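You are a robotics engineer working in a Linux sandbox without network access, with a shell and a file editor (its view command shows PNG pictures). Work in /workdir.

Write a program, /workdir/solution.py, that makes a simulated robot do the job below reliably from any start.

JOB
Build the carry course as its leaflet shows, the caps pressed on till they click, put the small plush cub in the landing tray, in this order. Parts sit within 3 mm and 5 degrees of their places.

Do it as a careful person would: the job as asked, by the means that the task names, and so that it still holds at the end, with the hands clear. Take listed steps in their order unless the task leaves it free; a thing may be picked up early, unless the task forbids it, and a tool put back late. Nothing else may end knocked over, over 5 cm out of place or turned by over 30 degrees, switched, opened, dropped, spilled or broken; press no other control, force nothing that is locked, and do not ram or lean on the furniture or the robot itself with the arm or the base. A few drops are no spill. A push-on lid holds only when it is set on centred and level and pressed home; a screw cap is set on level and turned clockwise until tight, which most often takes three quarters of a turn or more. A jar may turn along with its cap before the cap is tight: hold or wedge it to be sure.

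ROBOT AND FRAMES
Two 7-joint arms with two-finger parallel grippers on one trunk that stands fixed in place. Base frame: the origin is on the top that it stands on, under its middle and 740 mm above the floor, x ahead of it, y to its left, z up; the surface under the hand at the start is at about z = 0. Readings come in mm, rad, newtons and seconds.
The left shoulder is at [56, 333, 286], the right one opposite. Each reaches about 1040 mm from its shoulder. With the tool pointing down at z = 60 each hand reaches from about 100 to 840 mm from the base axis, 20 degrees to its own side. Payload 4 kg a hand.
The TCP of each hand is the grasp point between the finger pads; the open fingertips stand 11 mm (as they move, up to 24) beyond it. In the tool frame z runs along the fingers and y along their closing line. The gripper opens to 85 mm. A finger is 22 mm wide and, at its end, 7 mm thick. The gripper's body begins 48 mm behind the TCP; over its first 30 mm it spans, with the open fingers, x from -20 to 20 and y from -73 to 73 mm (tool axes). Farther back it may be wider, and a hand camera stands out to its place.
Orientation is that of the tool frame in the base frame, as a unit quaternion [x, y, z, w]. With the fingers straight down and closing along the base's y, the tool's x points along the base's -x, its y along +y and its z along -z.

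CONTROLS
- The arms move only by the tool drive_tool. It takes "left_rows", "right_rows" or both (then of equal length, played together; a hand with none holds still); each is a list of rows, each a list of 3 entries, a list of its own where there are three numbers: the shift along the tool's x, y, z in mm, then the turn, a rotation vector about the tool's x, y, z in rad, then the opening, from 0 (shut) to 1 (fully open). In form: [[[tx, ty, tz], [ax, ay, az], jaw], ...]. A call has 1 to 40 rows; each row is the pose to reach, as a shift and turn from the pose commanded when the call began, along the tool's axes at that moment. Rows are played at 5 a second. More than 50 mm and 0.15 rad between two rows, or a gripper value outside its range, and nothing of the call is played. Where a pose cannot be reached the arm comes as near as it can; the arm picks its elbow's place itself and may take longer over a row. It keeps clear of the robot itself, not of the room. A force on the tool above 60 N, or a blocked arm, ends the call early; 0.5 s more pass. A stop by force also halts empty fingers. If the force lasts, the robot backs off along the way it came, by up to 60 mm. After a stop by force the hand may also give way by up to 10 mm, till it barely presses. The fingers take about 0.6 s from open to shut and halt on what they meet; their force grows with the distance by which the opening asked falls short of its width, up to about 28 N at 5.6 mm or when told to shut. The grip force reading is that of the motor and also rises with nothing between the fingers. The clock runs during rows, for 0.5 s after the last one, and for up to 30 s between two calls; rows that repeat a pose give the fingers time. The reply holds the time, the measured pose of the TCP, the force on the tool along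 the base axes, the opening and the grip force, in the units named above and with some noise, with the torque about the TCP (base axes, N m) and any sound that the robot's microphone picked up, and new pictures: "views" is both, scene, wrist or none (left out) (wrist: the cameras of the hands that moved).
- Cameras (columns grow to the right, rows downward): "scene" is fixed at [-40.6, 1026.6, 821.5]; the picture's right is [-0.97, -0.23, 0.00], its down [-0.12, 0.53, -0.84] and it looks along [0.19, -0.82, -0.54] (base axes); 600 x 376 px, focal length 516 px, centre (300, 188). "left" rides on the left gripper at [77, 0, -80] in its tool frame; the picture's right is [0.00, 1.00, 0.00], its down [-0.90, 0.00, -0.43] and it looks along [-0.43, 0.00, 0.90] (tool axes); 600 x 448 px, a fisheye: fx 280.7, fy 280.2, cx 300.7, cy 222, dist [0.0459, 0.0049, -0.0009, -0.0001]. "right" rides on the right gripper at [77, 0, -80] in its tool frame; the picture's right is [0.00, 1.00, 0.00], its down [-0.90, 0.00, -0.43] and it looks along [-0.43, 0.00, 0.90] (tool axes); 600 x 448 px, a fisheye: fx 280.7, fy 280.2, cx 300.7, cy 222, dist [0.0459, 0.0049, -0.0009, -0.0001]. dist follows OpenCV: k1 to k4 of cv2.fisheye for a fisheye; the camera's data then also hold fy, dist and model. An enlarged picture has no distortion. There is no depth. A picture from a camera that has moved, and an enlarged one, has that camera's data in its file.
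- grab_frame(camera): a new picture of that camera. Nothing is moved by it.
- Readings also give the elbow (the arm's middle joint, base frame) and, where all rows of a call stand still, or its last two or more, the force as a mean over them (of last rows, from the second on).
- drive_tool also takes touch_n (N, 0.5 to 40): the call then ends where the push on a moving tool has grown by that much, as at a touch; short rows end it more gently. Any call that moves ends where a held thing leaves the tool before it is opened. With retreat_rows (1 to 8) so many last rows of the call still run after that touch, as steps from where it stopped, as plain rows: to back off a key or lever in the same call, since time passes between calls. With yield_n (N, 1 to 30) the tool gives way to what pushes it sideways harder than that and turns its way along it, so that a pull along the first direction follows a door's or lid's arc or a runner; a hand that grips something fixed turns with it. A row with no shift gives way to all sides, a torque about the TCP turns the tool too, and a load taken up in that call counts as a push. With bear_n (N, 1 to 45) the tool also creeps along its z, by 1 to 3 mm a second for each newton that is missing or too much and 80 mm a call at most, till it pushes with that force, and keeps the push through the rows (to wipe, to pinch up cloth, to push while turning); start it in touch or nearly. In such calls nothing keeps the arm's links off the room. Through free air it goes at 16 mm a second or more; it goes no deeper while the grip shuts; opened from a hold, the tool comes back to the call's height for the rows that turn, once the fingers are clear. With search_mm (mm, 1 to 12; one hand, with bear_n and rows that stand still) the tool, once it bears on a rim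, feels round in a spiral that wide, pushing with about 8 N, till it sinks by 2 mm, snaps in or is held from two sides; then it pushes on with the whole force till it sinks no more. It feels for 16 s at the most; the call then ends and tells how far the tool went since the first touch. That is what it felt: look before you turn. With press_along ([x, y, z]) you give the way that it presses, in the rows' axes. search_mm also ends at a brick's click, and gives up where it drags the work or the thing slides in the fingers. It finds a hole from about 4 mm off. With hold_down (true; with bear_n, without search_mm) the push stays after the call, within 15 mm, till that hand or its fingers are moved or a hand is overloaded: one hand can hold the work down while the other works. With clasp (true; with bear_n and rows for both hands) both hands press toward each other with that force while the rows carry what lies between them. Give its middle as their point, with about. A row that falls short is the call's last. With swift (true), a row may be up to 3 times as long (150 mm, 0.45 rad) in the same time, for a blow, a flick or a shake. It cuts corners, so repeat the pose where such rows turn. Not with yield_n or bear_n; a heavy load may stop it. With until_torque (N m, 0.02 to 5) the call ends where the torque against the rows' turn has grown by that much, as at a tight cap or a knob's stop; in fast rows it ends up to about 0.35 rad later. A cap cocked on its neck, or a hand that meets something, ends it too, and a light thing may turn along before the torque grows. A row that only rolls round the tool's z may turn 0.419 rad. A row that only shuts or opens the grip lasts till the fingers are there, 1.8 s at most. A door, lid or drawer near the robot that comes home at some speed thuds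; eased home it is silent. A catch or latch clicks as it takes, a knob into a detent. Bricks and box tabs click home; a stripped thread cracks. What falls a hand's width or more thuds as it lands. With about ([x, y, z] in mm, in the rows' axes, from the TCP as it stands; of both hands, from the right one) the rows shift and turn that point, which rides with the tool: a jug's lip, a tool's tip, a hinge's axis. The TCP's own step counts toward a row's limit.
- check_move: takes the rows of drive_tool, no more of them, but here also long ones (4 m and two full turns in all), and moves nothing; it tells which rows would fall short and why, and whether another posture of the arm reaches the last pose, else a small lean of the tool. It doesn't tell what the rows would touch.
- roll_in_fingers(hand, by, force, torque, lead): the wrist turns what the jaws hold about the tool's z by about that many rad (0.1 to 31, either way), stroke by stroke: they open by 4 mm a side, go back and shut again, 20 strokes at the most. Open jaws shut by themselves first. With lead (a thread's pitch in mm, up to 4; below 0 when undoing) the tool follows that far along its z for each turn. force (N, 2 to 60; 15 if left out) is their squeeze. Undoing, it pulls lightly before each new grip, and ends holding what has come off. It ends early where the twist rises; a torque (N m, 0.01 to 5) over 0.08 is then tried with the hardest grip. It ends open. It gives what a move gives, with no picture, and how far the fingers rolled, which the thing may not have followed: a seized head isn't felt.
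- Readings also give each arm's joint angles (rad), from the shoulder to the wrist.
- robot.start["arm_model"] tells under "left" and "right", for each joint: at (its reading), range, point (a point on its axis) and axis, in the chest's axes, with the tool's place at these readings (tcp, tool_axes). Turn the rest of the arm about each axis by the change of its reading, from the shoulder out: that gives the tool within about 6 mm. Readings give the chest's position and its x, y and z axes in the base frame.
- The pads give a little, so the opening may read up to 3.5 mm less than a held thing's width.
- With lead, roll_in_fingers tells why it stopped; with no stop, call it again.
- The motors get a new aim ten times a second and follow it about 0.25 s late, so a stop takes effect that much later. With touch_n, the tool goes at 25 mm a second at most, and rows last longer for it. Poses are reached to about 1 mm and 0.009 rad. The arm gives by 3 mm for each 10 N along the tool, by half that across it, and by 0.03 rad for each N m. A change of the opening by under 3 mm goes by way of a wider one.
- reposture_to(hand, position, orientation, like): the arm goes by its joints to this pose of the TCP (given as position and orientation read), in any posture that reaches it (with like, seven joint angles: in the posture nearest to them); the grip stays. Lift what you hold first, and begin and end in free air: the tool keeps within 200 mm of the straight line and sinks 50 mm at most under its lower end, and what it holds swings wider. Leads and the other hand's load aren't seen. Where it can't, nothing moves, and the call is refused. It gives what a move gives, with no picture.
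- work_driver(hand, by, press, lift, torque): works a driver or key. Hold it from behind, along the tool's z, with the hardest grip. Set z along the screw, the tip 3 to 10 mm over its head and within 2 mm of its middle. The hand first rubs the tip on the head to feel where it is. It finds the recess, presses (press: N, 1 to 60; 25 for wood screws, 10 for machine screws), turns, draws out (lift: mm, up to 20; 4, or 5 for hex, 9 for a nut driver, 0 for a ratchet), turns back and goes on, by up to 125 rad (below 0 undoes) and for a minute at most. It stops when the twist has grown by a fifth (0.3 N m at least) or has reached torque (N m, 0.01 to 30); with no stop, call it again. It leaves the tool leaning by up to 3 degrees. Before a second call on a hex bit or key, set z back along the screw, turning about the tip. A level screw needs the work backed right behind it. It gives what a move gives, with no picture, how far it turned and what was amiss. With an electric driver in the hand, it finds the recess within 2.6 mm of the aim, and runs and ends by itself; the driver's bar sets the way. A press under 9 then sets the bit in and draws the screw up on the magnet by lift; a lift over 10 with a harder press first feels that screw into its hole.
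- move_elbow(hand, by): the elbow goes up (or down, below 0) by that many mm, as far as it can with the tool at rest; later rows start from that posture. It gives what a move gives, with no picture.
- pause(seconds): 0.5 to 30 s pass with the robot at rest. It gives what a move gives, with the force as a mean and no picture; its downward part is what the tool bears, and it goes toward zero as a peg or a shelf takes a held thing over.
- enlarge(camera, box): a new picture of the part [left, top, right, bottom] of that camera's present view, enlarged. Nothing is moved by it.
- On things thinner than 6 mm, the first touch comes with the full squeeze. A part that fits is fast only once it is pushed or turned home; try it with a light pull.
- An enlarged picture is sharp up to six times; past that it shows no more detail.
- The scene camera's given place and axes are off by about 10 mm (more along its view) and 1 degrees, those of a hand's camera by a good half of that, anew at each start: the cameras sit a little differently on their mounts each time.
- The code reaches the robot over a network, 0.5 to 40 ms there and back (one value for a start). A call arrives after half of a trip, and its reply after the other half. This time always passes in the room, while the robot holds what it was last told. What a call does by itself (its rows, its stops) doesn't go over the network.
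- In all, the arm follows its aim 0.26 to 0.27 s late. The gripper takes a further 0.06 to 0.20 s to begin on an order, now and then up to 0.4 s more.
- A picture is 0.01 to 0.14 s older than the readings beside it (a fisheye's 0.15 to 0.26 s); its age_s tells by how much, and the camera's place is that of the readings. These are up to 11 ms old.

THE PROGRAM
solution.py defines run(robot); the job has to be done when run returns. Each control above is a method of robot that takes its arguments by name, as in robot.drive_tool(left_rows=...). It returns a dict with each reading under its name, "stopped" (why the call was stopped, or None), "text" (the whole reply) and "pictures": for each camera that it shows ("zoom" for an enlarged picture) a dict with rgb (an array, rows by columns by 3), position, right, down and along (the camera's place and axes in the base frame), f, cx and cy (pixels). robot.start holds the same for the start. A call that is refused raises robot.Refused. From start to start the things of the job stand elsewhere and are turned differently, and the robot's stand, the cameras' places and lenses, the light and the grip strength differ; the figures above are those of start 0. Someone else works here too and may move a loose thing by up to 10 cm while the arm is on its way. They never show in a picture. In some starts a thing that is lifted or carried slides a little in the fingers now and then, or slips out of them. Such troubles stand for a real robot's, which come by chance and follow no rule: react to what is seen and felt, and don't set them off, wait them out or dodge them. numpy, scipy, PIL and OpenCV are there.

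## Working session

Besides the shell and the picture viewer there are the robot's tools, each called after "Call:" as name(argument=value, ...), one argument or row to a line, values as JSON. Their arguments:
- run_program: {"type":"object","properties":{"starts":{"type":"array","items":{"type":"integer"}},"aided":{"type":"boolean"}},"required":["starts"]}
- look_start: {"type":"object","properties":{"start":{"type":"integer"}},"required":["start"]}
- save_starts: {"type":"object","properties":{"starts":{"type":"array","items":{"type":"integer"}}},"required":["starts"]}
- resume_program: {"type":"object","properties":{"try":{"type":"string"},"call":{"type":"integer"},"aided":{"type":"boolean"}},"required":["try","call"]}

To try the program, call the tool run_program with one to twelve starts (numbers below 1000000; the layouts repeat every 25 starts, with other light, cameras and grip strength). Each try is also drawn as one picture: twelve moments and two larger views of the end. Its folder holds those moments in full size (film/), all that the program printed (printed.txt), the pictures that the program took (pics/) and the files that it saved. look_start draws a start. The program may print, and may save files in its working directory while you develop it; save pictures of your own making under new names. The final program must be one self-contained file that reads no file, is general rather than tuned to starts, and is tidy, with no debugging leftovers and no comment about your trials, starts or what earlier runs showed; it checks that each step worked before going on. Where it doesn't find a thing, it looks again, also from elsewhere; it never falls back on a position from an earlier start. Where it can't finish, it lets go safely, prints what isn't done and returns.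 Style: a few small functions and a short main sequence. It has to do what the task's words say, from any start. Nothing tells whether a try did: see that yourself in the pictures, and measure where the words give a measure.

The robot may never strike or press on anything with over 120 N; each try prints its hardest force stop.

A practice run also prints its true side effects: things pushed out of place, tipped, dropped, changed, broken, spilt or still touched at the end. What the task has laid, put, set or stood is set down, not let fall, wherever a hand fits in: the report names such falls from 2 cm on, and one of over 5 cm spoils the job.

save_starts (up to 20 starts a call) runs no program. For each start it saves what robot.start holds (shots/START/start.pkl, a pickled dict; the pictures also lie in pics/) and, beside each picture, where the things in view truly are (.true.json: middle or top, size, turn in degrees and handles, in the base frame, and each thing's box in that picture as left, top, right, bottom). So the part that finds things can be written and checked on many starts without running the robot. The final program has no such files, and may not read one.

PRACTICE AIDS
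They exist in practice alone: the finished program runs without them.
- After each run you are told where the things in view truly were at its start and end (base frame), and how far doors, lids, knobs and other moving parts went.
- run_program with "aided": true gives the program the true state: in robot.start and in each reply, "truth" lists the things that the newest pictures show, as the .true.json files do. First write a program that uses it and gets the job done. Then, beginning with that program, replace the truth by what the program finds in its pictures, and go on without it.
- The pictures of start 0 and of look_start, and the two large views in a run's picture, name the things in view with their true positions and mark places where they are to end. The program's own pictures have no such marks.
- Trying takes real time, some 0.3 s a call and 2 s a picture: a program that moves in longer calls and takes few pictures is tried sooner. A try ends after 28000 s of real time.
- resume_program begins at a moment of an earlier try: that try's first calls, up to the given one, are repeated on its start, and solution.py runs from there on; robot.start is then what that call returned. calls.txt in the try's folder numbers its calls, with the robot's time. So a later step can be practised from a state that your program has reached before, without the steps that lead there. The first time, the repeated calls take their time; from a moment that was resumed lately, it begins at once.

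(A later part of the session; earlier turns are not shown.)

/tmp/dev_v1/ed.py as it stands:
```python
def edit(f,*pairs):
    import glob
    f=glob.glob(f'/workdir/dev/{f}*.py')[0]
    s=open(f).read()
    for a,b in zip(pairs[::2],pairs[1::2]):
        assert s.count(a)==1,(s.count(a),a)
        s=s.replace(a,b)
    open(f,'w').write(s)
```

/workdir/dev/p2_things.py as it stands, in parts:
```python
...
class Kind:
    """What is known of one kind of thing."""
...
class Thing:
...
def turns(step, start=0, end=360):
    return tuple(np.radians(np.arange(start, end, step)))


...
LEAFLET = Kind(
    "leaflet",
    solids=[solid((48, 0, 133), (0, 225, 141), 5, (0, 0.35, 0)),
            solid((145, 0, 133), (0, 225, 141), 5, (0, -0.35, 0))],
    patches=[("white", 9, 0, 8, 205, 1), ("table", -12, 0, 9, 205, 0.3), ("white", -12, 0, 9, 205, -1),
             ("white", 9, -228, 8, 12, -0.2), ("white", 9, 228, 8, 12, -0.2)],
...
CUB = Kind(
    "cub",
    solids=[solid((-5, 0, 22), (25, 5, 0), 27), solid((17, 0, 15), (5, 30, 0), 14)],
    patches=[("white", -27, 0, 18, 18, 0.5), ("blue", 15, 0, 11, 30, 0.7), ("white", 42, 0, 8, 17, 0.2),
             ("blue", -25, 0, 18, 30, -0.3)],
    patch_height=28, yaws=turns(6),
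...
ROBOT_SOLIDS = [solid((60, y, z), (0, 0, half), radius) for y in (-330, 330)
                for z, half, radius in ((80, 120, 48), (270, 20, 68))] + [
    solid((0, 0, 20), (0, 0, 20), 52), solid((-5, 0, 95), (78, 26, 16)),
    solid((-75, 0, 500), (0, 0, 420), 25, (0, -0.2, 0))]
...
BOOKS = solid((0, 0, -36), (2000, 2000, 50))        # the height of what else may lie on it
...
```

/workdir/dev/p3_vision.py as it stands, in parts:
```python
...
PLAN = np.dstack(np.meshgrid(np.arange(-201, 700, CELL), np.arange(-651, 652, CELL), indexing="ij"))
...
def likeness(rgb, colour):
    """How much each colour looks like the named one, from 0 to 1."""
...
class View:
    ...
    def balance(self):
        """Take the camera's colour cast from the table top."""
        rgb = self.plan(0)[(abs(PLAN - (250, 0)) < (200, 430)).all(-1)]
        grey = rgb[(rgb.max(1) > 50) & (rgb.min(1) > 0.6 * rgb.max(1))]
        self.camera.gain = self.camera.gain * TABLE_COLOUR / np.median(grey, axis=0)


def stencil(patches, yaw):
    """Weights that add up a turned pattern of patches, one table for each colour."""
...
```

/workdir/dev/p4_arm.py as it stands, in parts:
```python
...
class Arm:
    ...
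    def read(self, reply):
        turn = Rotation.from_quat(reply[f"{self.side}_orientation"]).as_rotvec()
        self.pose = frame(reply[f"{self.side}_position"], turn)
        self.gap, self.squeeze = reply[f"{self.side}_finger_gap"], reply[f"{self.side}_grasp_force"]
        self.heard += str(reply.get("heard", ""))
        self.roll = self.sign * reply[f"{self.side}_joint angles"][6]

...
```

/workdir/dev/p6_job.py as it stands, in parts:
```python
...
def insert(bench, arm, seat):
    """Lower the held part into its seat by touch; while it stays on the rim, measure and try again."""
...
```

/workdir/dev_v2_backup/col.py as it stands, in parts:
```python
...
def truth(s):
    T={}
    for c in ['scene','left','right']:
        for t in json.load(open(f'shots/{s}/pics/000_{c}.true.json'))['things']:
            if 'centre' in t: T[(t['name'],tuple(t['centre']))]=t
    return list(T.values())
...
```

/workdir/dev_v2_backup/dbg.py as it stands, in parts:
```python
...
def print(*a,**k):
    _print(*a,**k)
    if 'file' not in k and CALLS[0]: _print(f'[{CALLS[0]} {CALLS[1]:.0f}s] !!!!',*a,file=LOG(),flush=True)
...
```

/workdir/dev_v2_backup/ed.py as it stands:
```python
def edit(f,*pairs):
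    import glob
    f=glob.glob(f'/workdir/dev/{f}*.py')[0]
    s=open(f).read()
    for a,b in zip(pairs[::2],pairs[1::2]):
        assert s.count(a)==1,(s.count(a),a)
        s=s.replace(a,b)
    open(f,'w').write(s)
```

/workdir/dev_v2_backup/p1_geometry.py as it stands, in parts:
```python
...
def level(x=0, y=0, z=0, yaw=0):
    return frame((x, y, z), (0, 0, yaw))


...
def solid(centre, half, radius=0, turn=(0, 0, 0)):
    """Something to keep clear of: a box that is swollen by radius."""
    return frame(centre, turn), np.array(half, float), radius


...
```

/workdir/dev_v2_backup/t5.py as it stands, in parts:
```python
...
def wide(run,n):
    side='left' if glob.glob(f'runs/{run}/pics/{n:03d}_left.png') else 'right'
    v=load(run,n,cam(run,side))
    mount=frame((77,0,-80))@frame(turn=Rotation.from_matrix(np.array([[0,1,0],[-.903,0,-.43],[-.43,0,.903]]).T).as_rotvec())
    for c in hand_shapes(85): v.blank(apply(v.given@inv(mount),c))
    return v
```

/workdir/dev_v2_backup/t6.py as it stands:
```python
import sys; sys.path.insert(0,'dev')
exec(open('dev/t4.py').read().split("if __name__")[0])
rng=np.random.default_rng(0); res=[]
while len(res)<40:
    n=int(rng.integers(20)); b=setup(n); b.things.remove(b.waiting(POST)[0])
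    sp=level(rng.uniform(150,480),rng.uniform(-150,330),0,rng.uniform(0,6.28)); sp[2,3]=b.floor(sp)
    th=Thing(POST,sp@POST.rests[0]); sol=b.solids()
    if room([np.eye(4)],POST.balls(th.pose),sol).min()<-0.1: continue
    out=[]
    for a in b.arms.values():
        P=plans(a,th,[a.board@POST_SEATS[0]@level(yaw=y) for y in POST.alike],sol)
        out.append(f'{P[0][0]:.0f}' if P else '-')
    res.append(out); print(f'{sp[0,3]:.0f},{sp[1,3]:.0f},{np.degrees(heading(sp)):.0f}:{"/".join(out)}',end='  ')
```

View /workdir/v/tray.png

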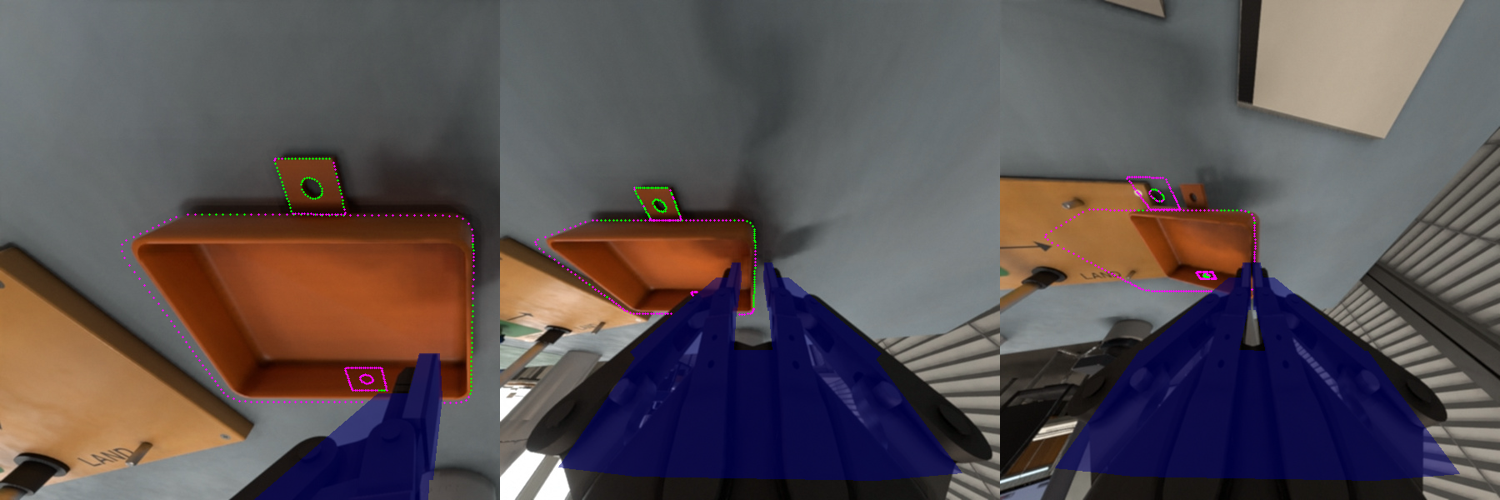

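```bash
cd /workdir; cut -c1-200 runs/022_start86/log.txt | sed -n '/\[17[0-9] /,/\[241 /p' | grep -v "   no" | head -70; tail -30 runs/022_start86/log.txt | cut -c1-200; grep -h "cap" runs/019_start11/log.txt | head -20| cut -c1-200
```

```text
[172 233s] measure crossbar (319.5,-0.5,121.0 y179.8 t0.0) -> (319.8,-0.6,121.2 y179.8 t0.0) 0.96
[172 233s] seated (319.8,-0.6,121.2 y179.8 t0.0)
[178 239s] sight cap (398.6,221.8,0.0 y-0.0 t0.0)
[178 239s] sight cap (465.9,-28.3,0.0 y-0.0 t0.0)
[178 239s] sight cub (321.0,126.0,16.0 y96.0 t0.0)
[180 242s]   first cap (399.0,222.0,0.0 y-0.0 t0.0) (396.9,222.5,-8.7 y0.2 t7.0) 0.66
[184 246s] located cap (398.2,220.5,1.1 y-0.0 t4.6) 0.62 (398.2,219.4,0.0 y-0.0 t0.0) 0.63
[184 246s] offers [('right', 0, None), ('left', 0, None)]
[184 246s] shove -2.55 (371.2,219.4,41.4 y180.0 t0.0) (426.2,219.4,41.4 y180.0 t0.0) False
[188 252s]    drive left {'touch_n': 8} [371.5, 218.8, 101.5] F [0.7, 0.3, 0.3] gap 0.0  
[190 253s] measure cap (398.2,219.4,0.0 y-0.0 t0.0) -> (397.2,218.9,0.0 y-0.0 t0.0) 0.64
[191 255s]    drive left {'touch_n': 6} [371.4, 219.2, 65.7] F [0.6, -0.2, 0.1] gap 0.0  
[192 258s]    drive left {'touch_n': 4} [370.7, 219.2, 41.2] F [0.3, -0.5, -0.8] gap 0.0  
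[193 262s]    drive left {'touch_n': 35} [386.2, 219.4, 44.5] F [-28.5, -1.1, 19.7] gap 0.0  
[194 266s]    drive left {'touch_n': 35} [444.2, 217.4, 45.6] F [1.8, -0.2, 10.0] gap 0.0  
[195 268s]    drive left {'touch_n': 35} [429.1, 219.7, 44.5] F [5.3, -0.9, 15.9] gap 0.0  
[202 276s] sight cap (466.2,-28.1,0.0 y-0.0 t0.0)
[202 276s] sight cap (419.3,221.8,0.0 y-0.0 t0.0)
[202 276s] sight cub (321.0,126.0,16.0 y96.0 t0.0)
[204 280s]   first cap (465.0,-27.0,0.0 y-0.0 t0.0) (465.8,-29.8,-1.4 y-0.0 t0.7) 0.97
[208 284s] located cap (465.7,-29.6,-0.7 y-0.0 t0.6) 0.96 (465.7,-29.2,0.0 y-0.0 t0.0) 0.91
[208 284s] offers [('right', 60, 8.5), ('left', 60, 7.4)]
[209 284s] chosen left 7.36 (465.7,-29.2,28.0 y30.0 t0.0) (377.5,-0.7,161.0 y179.8 t0.0) 37
[214 295s]    drive left {'touch_n': 8} [466.0, -28.9, 87.6] F [-0.4, 0.4, 0.1] gap 37.1  
[216 296s] measure cap (465.7,-29.2,0.0 y-0.0 t0.0) -> (465.1,-28.1,0.0 y-0.0 t0.0) 1.0
[217 297s]    drive left {'touch_n': 6} [465.0, -27.6, 73.2] F [0.8, -0.2, 0.3] gap 37.1  
[218 300s]    drive left {'touch_n': 4} [464.8, -28.1, 28.4] F [-0.7, 0.3, 0.2] gap 37.1  
[220 301s] measure cap (465.1,-28.1,0.0 y-0.0 t0.0) -> (465.3,-27.9,0.0 y-0.0 t0.0) 0.7
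[221 302s] gripped (465.0,-28.1,28.4 y30.1 t0.2) 20.9 44.0 -0.05
[226 311s]    drive left {'touch_n': 8} [378.1, -0.7, 200.9] F [0.6, -0.9, -0.6] gap 20.9  
[228 312s] measure cap (377.7,-0.8,172.5 y149.5 t0.2) -> (377.2,-1.1,173.1 y149.5 t1.0) 0.8
[229 314s]    drive left {'touch_n': 6} [377.5, -1.2, 177.0] F [-0.4, -1.2, 0.8] gap 20.9  
[230 315s] entry (378.1,-0.6,160.9 y179.9 t0.6) (377.8,-0.2,176.9 y-179.8 t0.7)
[231 318s]    drive left {'touch_n': 6} [378.5, -0.7, 161.7] F [-0.1, -1.1, -0.3] gap 20.9 row 10 (left hand): the force on the tool changed by as much as was a snap
[235 322s] measure cap (377.5,-0.7,133.0 y149.8 t0.0) -> (377.5,-0.2,133.3 y149.8 t0.2) 0.76
[235 322s] seated (377.5,-0.2,133.3 y149.8 t0.2)
[241 327s] sight cap (419.5,221.8,0.0 y-0.0 t0.0)
[492 686s] sight cub (321.0,126.0,16.0 y96.0 t0.0)
[494 689s]   first cap (477.0,444.0,0.0 y-0.0 t0.0) (464.6,447.9,7.1 y-2.6 t88.8) 0.95
[498 694s] located cap (464.6,443.6,12.6 y-3.0 t89.3) 0.82 (464.7,444.8,10.5 y-3.5 t90.0) 0.77
[498 694s] offers [('right', 0, None), ('left', 4, 24.0)]
[499 694s] check left hand would fall short: row 15, 16, 17 (row 15: joint 6 at its end (1 is at the shoulder); short by 6.0 mm and 0.0 rad; another posture of the arm reaches the last pose)
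[499 694s]    no 24.02 (493.3,443.1,26.6 y176.5 t44.0) True True
[500 694s] check left hand would fall short: row 15, 16, 17, 18 (row 15: joint 6 at its end (1 is at the shoulder); short by 12.0 mm and 0.017 rad; another posture of the arm reaches the last pose)
[500 694s]    no 25.35 (497.3,442.9,26.6 y176.5 t44.0) True True
[501 694s] check left hand would fall short: row 15, 16, 17 (row 15: joint 6 at its end (1 is at the shoulder); short by 6.0 mm and 0.0 rad; another posture of the arm reaches the last pose)
[501 694s]    no 25.52 (493.3,443.1,26.6 y176.5 t44.0) True True
[502 694s] check left hand would fall short: row 15, 16, 17, 18 (row 15: joint 6 at its end (1 is at the shoulder); short by 12.0 mm and 0.017 rad; another posture of the arm reaches the last pose)
[502 694s]    no 26.85 (497.3,442.9,26.6 y176.5 t44.0) True True
[502 694s] offers [('right', 0, None), ('left', 0, None)]
[502 694s] offers [('right', 0, None), ('left', 0, None)]
[502 694s] offers [('right', 0, None), ('left', 0, None)]
[502 694s] offers [('right', 4, 23.2), ('left', 0, None)]
[507 706s] chosen right 23.15 (352.1,404.2,26.6 y-120.2 t44.0) (276.0,-7.7,161.6 y150.1 t46.0) 37
[507 706s] offers [('right', 0, None), ('left', 16, 12.7)]
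[512 715s] chosen left 12.73 (479.7,443.9,30.5 y176.5 t0.0) (358.9,415.9,30.5 y59.8 t0.0) 37
[516 720s]    drive left {'touch_n': 8} [480.6, 444.6, 90.2] F [-0.4, 0.6, 0.1] gap 37.5  
[518 721s] measure cap (464.7,444.8,10.5 y-3.5 t90.0) -> (462.9,444.8,10.5 y-3.4 t90.0) 0.99
[519 723s]    drive left {'touch_n': 6} [478.0, 443.7, 75.3] F [-0.5, 0.3, -0.1] gap 37.5  
[520 726s]    drive left {'touch_n': 4} [478.3, 443.2, 30.4] F [0.2, -0.6, 0.0] gap 37.5  
[522 727s] measure cap (462.9,444.8,10.5 y-3.4 t90.0) -> (462.7,444.8,10.5 y-3.7 t90.0) 0.75
[523 728s] gripped (478.6,443.8,30.5 y176.4 t0.1) 20.9 44.3 -0.04
[527 733s] measure cap (462.3,444.8,111.6 y-3.7 t90.0) -> (461.9,444.6,110.6 y-3.6 t90.0) 0.81
[530 738s]    drive left {'touch_n': 8} [358.8, 414.7, 66.0] F [-0.8, -0.6, -0.8] gap 20.9  
[531 742s]    drive left {'touch_n': 4} [358.6, 415.5, 30.4] F [-0.7, -0.6, 0.3] gap 20.9 row 14 (left hand): the force on the tool changed by as much as was a 
[533 745s]    drive left {'touch_n': 15} [358.1, 414.3, 80.0] F [-0.5, 0.2, -0.7] gap 35.6  
[533 745s] !!!! Stopped: the cap could not be put in its place. Not done: cap, tray, cubgrep: runs/019_start11/log.txt: No such file or directory
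```

```bash
cd /workdir; cat dev/t5.py; cat dev/t4.py; cat dev/t6.py; cat dev/t9.py; ls runs | cut -c1-3 | uniq -c
```

```text
exec(open('dev/t1.py').read())
def cam(run,side):
    import re
    l=[l for l in open(f'runs/{run}/log.txt') if 'calibrated '+side in l][0]
    a,b=re.findall(r'\[([^\]]*)\]',l)[1:3]
    c=Camera(); c.error=np.array(eval(a))/[1,1,1,1e3,1e3,1e3,1e3]; c.gain=np.float32(eval(b)); return c
def wide(run,n):
    side='left' if glob.glob(f'runs/{run}/pics/{n:03d}_left.png') else 'right'
    v=load(run,n,cam(run,side))
    mount=frame((77,0,-80))@frame(turn=Rotation.from_matrix(np.array([[0,1,0],[-.903,0,-.43],[-.43,0,.903]]).T).as_rotvec())
    for c in hand_shapes(85): v.blank(apply(v.given@inv(mount),c))
    return v
exec(open('dev/t1.py').read())
from col import truth
class Fake:
    Refused=ValueError
    def __init__(s,n): s.start=pickle.load(open(f'shots/{n}/start.pkl','rb'))
def setup(n,robot=None):
    b=Bench(robot or Fake(n)); T=truth(n)
    bx=[t for t in T if 'cub' in t['name']][0]['centre'][0]; B=level(bx,0)
    for a in b.arms.values(): a.board=B
    b.things=[Thing(BOARD,B),Thing(HOLDER,level(bx+80,290,0,np.pi/2)),Thing(CUB,level(bx,125,16,np.pi/2))]
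    b.things+=[Thing(POST,b.things[1].pose@h) for h in HOLDER_HOLES]
    for t in T:
        x,y,z=t['centre']; a=np.radians(t.get('yaw',0))
        if 'cap' in t['name']: b.things.append(Thing(CAP,level(x,y)))
        if 'bar' in t['name']: b.things.append(Thing(BAR,level(x,y,0,a+np.pi/2)))
        if 'tray' in t['name']: b.things.append(Thing(TRAY,level(x,y,0,a)))
        if 'leaf' in t['name']: b.things.append(Thing(LEAFLET,level(x,y,0,a+np.pi/2)@level(-96)))
    return b
if __name__=='__main__':
  for n in map(int,sys.argv[1:]):
    b=setup(n); print('start',n)
    for kind,seat in STEPS:
        th=b.waiting(kind)[0]; sol=b.solids(th); t=time.time(); out=[]
        for a in b.arms.values():
            P=plans(a,th,[a.board@seat@level(yaw=y) for y in kind.alike],sol); ok=None
            lo=next(l for l in LOOKOUTS if l[0]==a.side); S=downward(*lo[1:3],HIGH,lo[3])
            for i,(c,g,o,e) in enumerate(P[:30]):
                p=th.pose@g
                r1=next(a.routes(S,hover(kind,p),a.roll_at(S),hand_balls(o),b.solids()),None)
                r2=next(a.routes(lifted(p),above_seat(kind,e@g),a.roll_at(p),loaded_balls(kind,g),sol),None)
                if r1 and r2: ok=f'{a.side[0]}{i} {c:.1f} {show(p)} o{o} h{max(q[2,3] for q in r2):.0f}'; break
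            out.append(ok or f'{a.side[0]} none/{len(P)}')
        print('  ',kind.name,' | '.join(out),f'{time.time()-t:.0f}s')
        th.pose=a.board@seat; th.seated=True
import sys; sys.path.insert(0,'dev')
exec(open('dev/t4.py').read().split("if __name__")[0])
def note(*a): pass
Arm.can_follow=lambda s,p: True
def call(b,a):
    lo=next(l for l in LOOKOUTS if l[0]==a.side); a.pose=a.aim=downward(*lo[1:3],HIGH,lo[3]); a.roll=a.roll_at(a.aim)
Bench.call=call
class Done(Exception): pass
def grasp(b,a,t,g,o): raise Done(a.side[0]+show(t.pose@g))
def attempt(b,th,depth=0):
    p=choose(b,th,POST_SEATS[1])
    if p: return 'direct '+p[0].side[0]+show(th.pose@p[1])
    try: shift(b,th,POST_SEATS[1])
    except Done as d: return f'shift {d}'
    W=[w for a in b.arms.values() for w in shoves(a,th,b.solids(th)) if w[0]<np.inf]
    if not W or depth>2: return 'NONE'
    c,f,l,d=min(W,key=lambda w:w[0]); mv=(l-f)[:3,3]*(0.5 if d else 0.9)
    th.pose=level(*mv)@th.pose
    return f'{"drag" if d else "push"} {mv[0]:.0f},{mv[1]:.0f} t{show(f).split("t")[1][:-1]} > '+attempt(b,th,depth+1)
rng=np.random.default_rng(int(sys.argv[1])); res=[]
while len(res)<int(sys.argv[2]):
    n=int(rng.integers(20)); b=setup(n); bx=b.things[0].pose[0,3]; b.things.remove(b.waiting(POST)[0])
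    th=b.waiting(POST)[0]; th.pose=b.things[0].pose@POST_SEATS[0]; th.seated=True
    sp=level(bx+rng.uniform(95,190),rng.uniform(-100,250),0,rng.choice([1.57,-1.57])+rng.normal()*.25) if sys.argv[3]=='lane' else level(bx+rng.uniform(-170,160),rng.uniform(-150,330),0,rng.uniform(0,6.28))
    sp[2,3]=b.floor(sp)
    th=Thing(POST,sp@POST.rests[0]); sol=b.solids()
    if room([np.eye(4)],POST.balls(th.pose),sol).min()<-0.1: continue
    b.things.append(th); t=time.time(); out=attempt(b,th)
    res.append(out); print(n,f'{sp[0,3]-bx+320:.0f},{sp[1,3]:.0f},{np.degrees(heading(sp)):.0f} leaf {b.waiting(LEAFLET)[0].pose[0,3]-bx+320:.0f}: {out} {time.time()-t:.0f}s',flush=True)
exec(open('dev/t1.py').read())
C=[]
for run in ('020_start50','020_start51','020_start52','020_start53','020_start55','020_start56'):
    F=[e for e in fits(run) if e['kind']=='post' and len(e['pics'])==2 and len(e['guesses'])>5 and tuple(e['slack'])==FLAT]
    last=None
    for e in F:
        p=e['guesses'][0]
        if last is not None and apart(p,last)<10: continue
        last=p; C.append(e)
print(len(C))
def variants(p):
    flip=level(z=53)@frame(turn=(np.pi,0,0))@level(z=-53)
    return [p@f@level(0,y,z) for f in (level(),flip) for y in (0,-4,4) for z in (0,-8,8,-16,16)]
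ims=[];lab=[]
for e in C:
    V=e['views'](); t=time.time()
    p,s,_=best_fit(V,POST,e['guesses'][:4],FLAT); o=[s]
    for it in range(2):
        p,s,_=best_fit(V,POST,variants(p),FLAT,reach=3); o.append(s)
    q,s2,_=best_fit(V,POST,[p@level(z=53)@frame((-h,0,0),(0,a,0))@level(z=-53) for h,a in ((0,0),(8,.14),(8,-.14),(16,0),(-8,.14),(-8,-.14))],LOOSE,reach=4)
    q,s3,_=best_fit(V,POST,variants(q),LOOSE,reach=3)
    print(e['run'],e['call'],show(p),np.round(o,2),show(q),round(s2,2),round(s3,2),f'{time.time()-t:.0f}s',flush=True)
    ims.append(draw(V[0],POST.shapes,q)); lab.append(f"{e['run']} {e['call']} {o[-1]:.2f} {s3:.2f}")
sheet(ims,'v/a.png',6,320,lab)
      1 002
      1 003
      1 004
      1 005
      1 006
      2 007
      2 008
      4 009
      1 010
      1 011
      1 012
      4 013
      4 014
      4 015
      1 016
      1 017
     12 018
      1 019
      6 020
      6 021
     10 022
```

```bash
cd /workdir; python3 - <<'E'
import sys; sys.path.insert(0,'dev')
from ed import edit
edit('p2_','''POST = Kind(
''','''BOOKS = [Kind(
    "book",
    solids=[solid((0, 0, 7), (146, 106, 7), 1)],
    patches=[(colour, -95, 0, 50, 90, 0.5), ("table", -95, 0, 50, 105, -0.5),
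             ("table", -155, 0, 10, 105, 0.3), (colour, -155, 0, 10, 105, -0.3),
             ("table", -95, -115, 50, 10, 0.15), ("table", -95, 115, 50, 10, 0.15)],
    patch_height=14, yaws=turns(3, -21, 22)) for colour in ("dark", "white")]

POST = Kind(
''','BOOKS = solid((0, 0, -36)','CLUTTER = solid((0, 0, -36)','''    patches=[("white", -27, 0, 18, 18, 0.5), ("blue", 15, 0, 11, 30, 0.7), ("white", 42, 0, 8, 17, 0.2),
             ("blue", -25, 0, 18, 30, -0.3)],''','''    patches=[("white", -27, 0, 18, 18, 0.5), ("blue", 15, 0, 11, 30, 0.7), ("white", 42, 0, 8, 17, 0.2),
             ("blue", -25, 0, 18, 30, -0.3), ("white", 15, 0, 11, 30, -0.5)],''')
edit('p4_','solids + [BOOKS]','solids + [CLUTTER]')
E
cat > dev/t12.py <<'E'
import sys; sys.path.insert(0,'dev')
exec(open('dev/t5.py').read())
from col import truth
import os
def score_map(view,kind,floor,screens):
    plan = view.plan(floor + kind.patch_height, screens)
    maps = {colour: likeness(plan, colour) for colour in {patch[0] for patch in kind.patches}}
    scores = np.array([sum(cv2.filter2D(maps[colour], -1, table, borderType=cv2.BORDER_CONSTANT)
                           for colour, table in stencil(kind.patches, yaw).items()) for yaw in kind.yaws])
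    return scores
def views(runs):
    for d in sorted(sum((glob.glob(f'runs/{r}*') for r in runs),[])):
        run=d.split('/')[1]; n=int(run.split('start')[1])%25
        T=truth(n); bx=[t for t in T if 'cub' in t['name']][0]['centre'][0]
        lf=[t for t in T if 'leaf' in t['name']]
        L=Thing(LEAFLET,level(*lf[0]['centre'][:2],0,np.radians(lf[0]['yaw'])+np.pi/2)@level(-96))
        got=set()
        for f in sorted(glob.glob(f'{d}/pics/*_left.png')+glob.glob(f'{d}/pics/*_right.png')):
            k=int(os.path.basename(f)[:3])
            if k==0: continue
            try: v=wide(run,k)
            except Exception as e: continue
            key=tuple((v.given[:3,3]/30).round())
            if v.given[2,3]<400 or key in got: continue
            got.add(key); v.balance()
            yield run,k,v,bx,L
if __name__=='__main__':
  for run,k,v,bx,L in views(sys.argv[1:]):
    out=[]
    for kind,tr,floor in ((BOOKS[0],(bx+310,340),0),(BOOKS[1],(bx+310,-450),0),(CUB,(bx,126),16)):
        s=score_map(v,kind,floor,ROBOT_SOLIDS+L.solids()); b=s.max(0); d=norm(PLAN-tr,axis=-1)
        c=np.unravel_index((b*(d<40)).argmax(),b.shape); f=np.unravel_index((b*(d>90)).argmax(),b.shape)
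        out.append(f'{b[c]:.2f} {PLAN[c][0]-tr[0]:3.0f},{PLAN[c][1]-tr[1]:3.0f},{np.degrees(kind.yaws[s[:,c[0],c[1]].argmax()]):3.0f} f{b[f]:.2f}')
    print(run,k,v.given[:2,3].round(),' | '.join(out),flush=True)
E
python3 dev/t12.py 022 018
```

```text
018_start27 10 [ 477. -150.] 0.59   6,-10,  3 f0.58 | 1.05  -6,  0, -6 f0.55 | 1.18   4,  3, 96 f0.52
018_start27 44 [477. 149.] 0.96   0, -1,  3 f0.58 | 0.39  -3, 39, -9 f0.53 | 1.24   1,  0, 96 f0.52
018_start28 12 [ 478. -151.] 0.67   1, -7,  3 f0.55 | 1.02   1,  0, -3 f0.56 | 1.19   8,  0, 84 f0.52
018_start28 46 [478. 151.] 0.84   1, -1,  3 f0.47 | 0.78  -2,  9, -6 f0.64 | 1.27   5,  3, 96 f0.53
018_start31 10 [ 478. -150.] 0.69   0, -4,  3 f0.49 | 0.95  -3, -3, -3 f0.56 | 1.17   1,  0, 96 f0.50
018_start31 44 [478. 151.] 1.03   3, -1,  3 f0.56 | 0.26  -6, 39,  0 f0.54 | 1.26   4,  3, 96 f0.44
018_start32 12 [ 477. -150.] 0.91   3,-13,  3 f0.56 | 1.01   0,  0, -3 f0.55 | 1.17   1,  0, 96 f0.50
018_start32 46 [477. 151.] 1.06   0, -1,  3 f0.53 | 0.46  -3,  9, -6 f0.58 | 1.25   1,  3, 96 f0.50
018_start32 491 [ 378. -430.] 0.00  -6,  8, -6 f0.47 | 0.57  -3,  0, -3 f0.50 | 1.00  -5,  3,120 f0.49
018_start32 586 [328. 130.] 0.39  -6, 17,  3 f0.44 | 0.10 -33, 21, -9 f0.50 | 1.23   1,  0, 96 f0.45
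018_start32 605 [407. 451.] 0.89  -3,  2,  3 f0.48 | 0.00 -21,  3, -3 f0.53 | 1.17   1, -3, 96 f0.48
018_start32 625 [263.  14.] 1.02  -3, -7,  3 f0.51 | 0.00 -39,  0, -6 f0.60 | 1.23   4,  0,102 f0.38
018_start32 646 [ 86. 714.] 0.99  -9,  5,  3 f0.48 | 0.00   9,  0,-21 f0.58 | 0.10  37, 15,198 f0.50
018_start32 656 [558. 330.] 1.05   3,  2,  3 f0.48 | 0.13 -33, 21, -6 f0.58 | 1.22   4,  0, 96 f0.61
018_start33 10 [ 477. -151.] 0.63   0, -4,  3 f0.54 | 1.02   0, -3, -3 f0.56 | 1.16   1, -3, 96 f0.51
018_start33 44 [478. 151.] 1.03   0, -1,  3 f0.56 | 0.60  -3, 15, -3 f0.54 | 1.25   4,  0, 96 f0.52
018_start35 8 [ 477. -148.] 0.93   0,-10,  3 f0.59 | 1.02   0,  0, -3 f0.55 | 1.18   1,  0, 96 f0.53
018_start35 42 [476. 151.] 1.07   0, -1,  3 f0.56 | 0.47  -3, 30, -3 f0.58 | 1.25   1,  0, 96 f0.52
018_start37 10 [ 476. -150.] 0.86   0,-13,  3 f0.59 | 1.03  -3,  0, -3 f0.55 | 1.17   4,  0, 84 f0.50
018_start37 44 [477. 150.] 1.07   0, -4,  3 f0.56 | 0.49  -3, 21, -6 f0.58 | 1.24   1,  0, 96 f0.51
018_start38 12 [ 478. -150.] 0.55   3,-10,  3 f0.51 | 1.00   0, -3, -3 f0.56 | 1.18   1,  0, 96 f0.50
018_start38 46 [478. 151.] 0.98   0, -1,  3 f0.57 | 0.35   0, 39, -6 f0.53 | 1.26   1,  3, 96 f0.48
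018_start38 338 [ 378. -430.] 0.00 -27, 14, -9 f0.46 | 0.56  -3,  0, -3 f0.46 | 0.68   1,  9,144 f0.49
018_start39 8 [ 476. -149.] 0.67  -3, -7,  3 f0.53 | 1.01  -3, -3, -3 f0.57 | 1.19  -2,  0, 96 f0.50
018_start39 42 [477. 150.] 1.07   0, -4,  3 f0.50 | 0.56  -6,  9, -6 f0.58 | 1.25   1,  0, 96 f0.50
018_start40 10 [ 477. -149.] 0.91   0,-13,  3 f0.59 | 0.98  -3,  0, -3 f0.56 | 1.17  -2,  0, 96 f0.50
018_start40 44 [477. 151.] 1.06  -6, -1,  3 f0.56 | 0.25   0, 39, -6 f0.57 | 1.25   1,  0, 96 f0.45
018_start40 302 [ 377. -429.] 0.00 -27,  2,-18 f0.45 | 0.57  -6, -6, -6 f0.45 | 1.04  -5,  6,126 f0.49
018_start41 8 [ 478. -148.] 0.85   0,-10,  3 f0.57 | 0.69  -3,-15, -3 f0.51 | 1.18   1,  0, 96 f0.62
018_start41 42 [477. 151.] 1.06  -3, -1,  3 f0.54 | 0.19 -27, 27,  9 f0.58 | 1.25   1,  3, 96 f0.49
018_start41 312 [ 378. -429.] 0.00   3,-28, -6 f0.45 | 0.61  -3,  0, -3 f0.49 | 0.69   1, 12,144 f0.62
018_start86 12 [ 477. -149.] 0.79   0,-10,  3 f0.55 | 1.02   0,  0, -3 f0.56 | 1.18  -2,  0, 96 f0.51
018_start86 46 [476. 150.] 1.07   0, -4,  3 f0.53 | 0.42 -15,  6,-12 f0.58 | 1.25   1,  0, 96 f0.50
022_start103 12 [ 478. -150.] 0.70   1, -4,  3 f0.54 | 1.02  -2,  0, -3 f0.55 | 1.17   2,  0, 96 f0.53
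022_start103 22 [477. 151.] 0.95   1, -1,  3 f0.53 | 0.70  -2, 21, -6 f0.54 | 1.26   2,  3, 96 f0.54
022_start109 12 [ 477. -150.] 0.92   4,-10,  3 f0.53 | 0.98  -2, -3, -3 f0.56 | 1.17   5,  0, 84 f0.66
022_start109 46 [477. 151.] 0.93   1, -1,  3 f0.52 | 0.64  -2, 15, -3 f0.64 | 1.27   5,  3, 96 f0.50
022_start113 10 [ 477. -149.] 0.65   0, -1,  3 f0.50 | 0.99   0,  0, -3 f0.55 | 1.18  -2,  0, 96 f0.50
022_start113 44 [477. 151.] 0.98   0, -1,  3 f0.57 | 0.38  -3, 39, -6 f0.52 | 1.26   1,  0, 96 f0.50
022_start117 12 [ 478. -151.] 0.52   0, -7,  3 f0.47 | 0.94   0, -3, -3 f0.56 | 1.18   1, -3, 96 f0.50
022_start117 46 [477. 151.] 1.06   0, -4,  3 f0.56 | 0.38  -3, 39,-12 f0.58 | 1.23   1,  0, 96 f0.50
022_start117 304 [ 378. -431.] 0.00   0,-19,  3 f0.46 | 0.55  -3, -3, -3 f0.46 | 0.72   1,  9,150 f0.48
022_start118 12 [ 478. -149.] 0.87   0,-10,  3 f0.56 | 1.00   3,  0, -3 f0.56 | 1.18   1,  0, 96 f0.55
022_start118 46 [477. 151.] 1.06   0, -4,  3 f0.54 | 0.44  -3, 24, -6 f0.58 | 1.25   1,  0, 96 f0.50
022_start118 255 [ 377. -430.] 0.00   0, 26,-18 f0.45 | 0.61  -3,  0, -3 f0.49 | 0.74  -2, 12,144 f0.50
022_start118 262 [327. 131.] 0.36  -9,  8,  0 f0.45 | 0.08 -33, 21, -6 f0.50 | 1.25   1,  0, 96 f0.62
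022_start119 12 [ 477. -150.] 0.62   0, -4,  3 f0.49 | 0.93   3, -3, -3 f0.55 | 1.18  -2,  0, 96 f0.53
022_start119 46 [477. 151.] 1.07   0, -1,  3 f0.48 | 0.32   0, 39, -3 f0.58 | 1.24   1,  0, 96 f0.50
022_start119 256 [ 377. -430.] 0.00 -36, -4, -6 f0.46 | 0.63  -3,  0, -3 f0.47 | 0.70  -2, 12,138 f0.51
022_start27 10 [ 477. -150.] 0.63   0,-10,  3 f0.54 | 1.02  -3,  0, -3 f0.56 | 1.18  -2,  0, 96 f0.52
022_start27 44 [476. 150.] 0.95   0, -1,  3 f0.58 | 0.40  -3, 39, -9 f0.53 | 1.25   1,  0, 96 f0.52
022_start32 12 [ 478. -150.] 0.93   3,-13,  3 f0.56 | 1.01   0,  0, -3 f0.55 | 1.18   1,  0, 96 f0.50
022_start32 46 [478. 151.] 1.06   0, -1,  3 f0.53 | 0.48  -3, 18, -3 f0.58 | 1.25   4,  3, 96 f0.50
022_start40 10 [ 476. -149.] 0.89   0,-13,  3 f0.59 | 0.98  -3, -3, -3 f0.56 | 1.17   1,  0, 96 f0.50
022_start40 44 [476. 150.] 1.06   0, -1,  3 f0.57 | 0.27  -6, 39, -9 f0.58 | 1.24   1,  0, 96 f0.43
022_start86 12 [ 477. -149.] 0.79   0,-10,  3 f0.55 | 1.02   0,  0, -3 f0.55 | 1.18  -2,  0, 96 f0.51
022_start86 46 [476. 150.] 1.07   0, -4,  3 f0.53 | 0.43  -9, 12, -9 f0.58 | 1.25   1,  0, 96 f0.50
```

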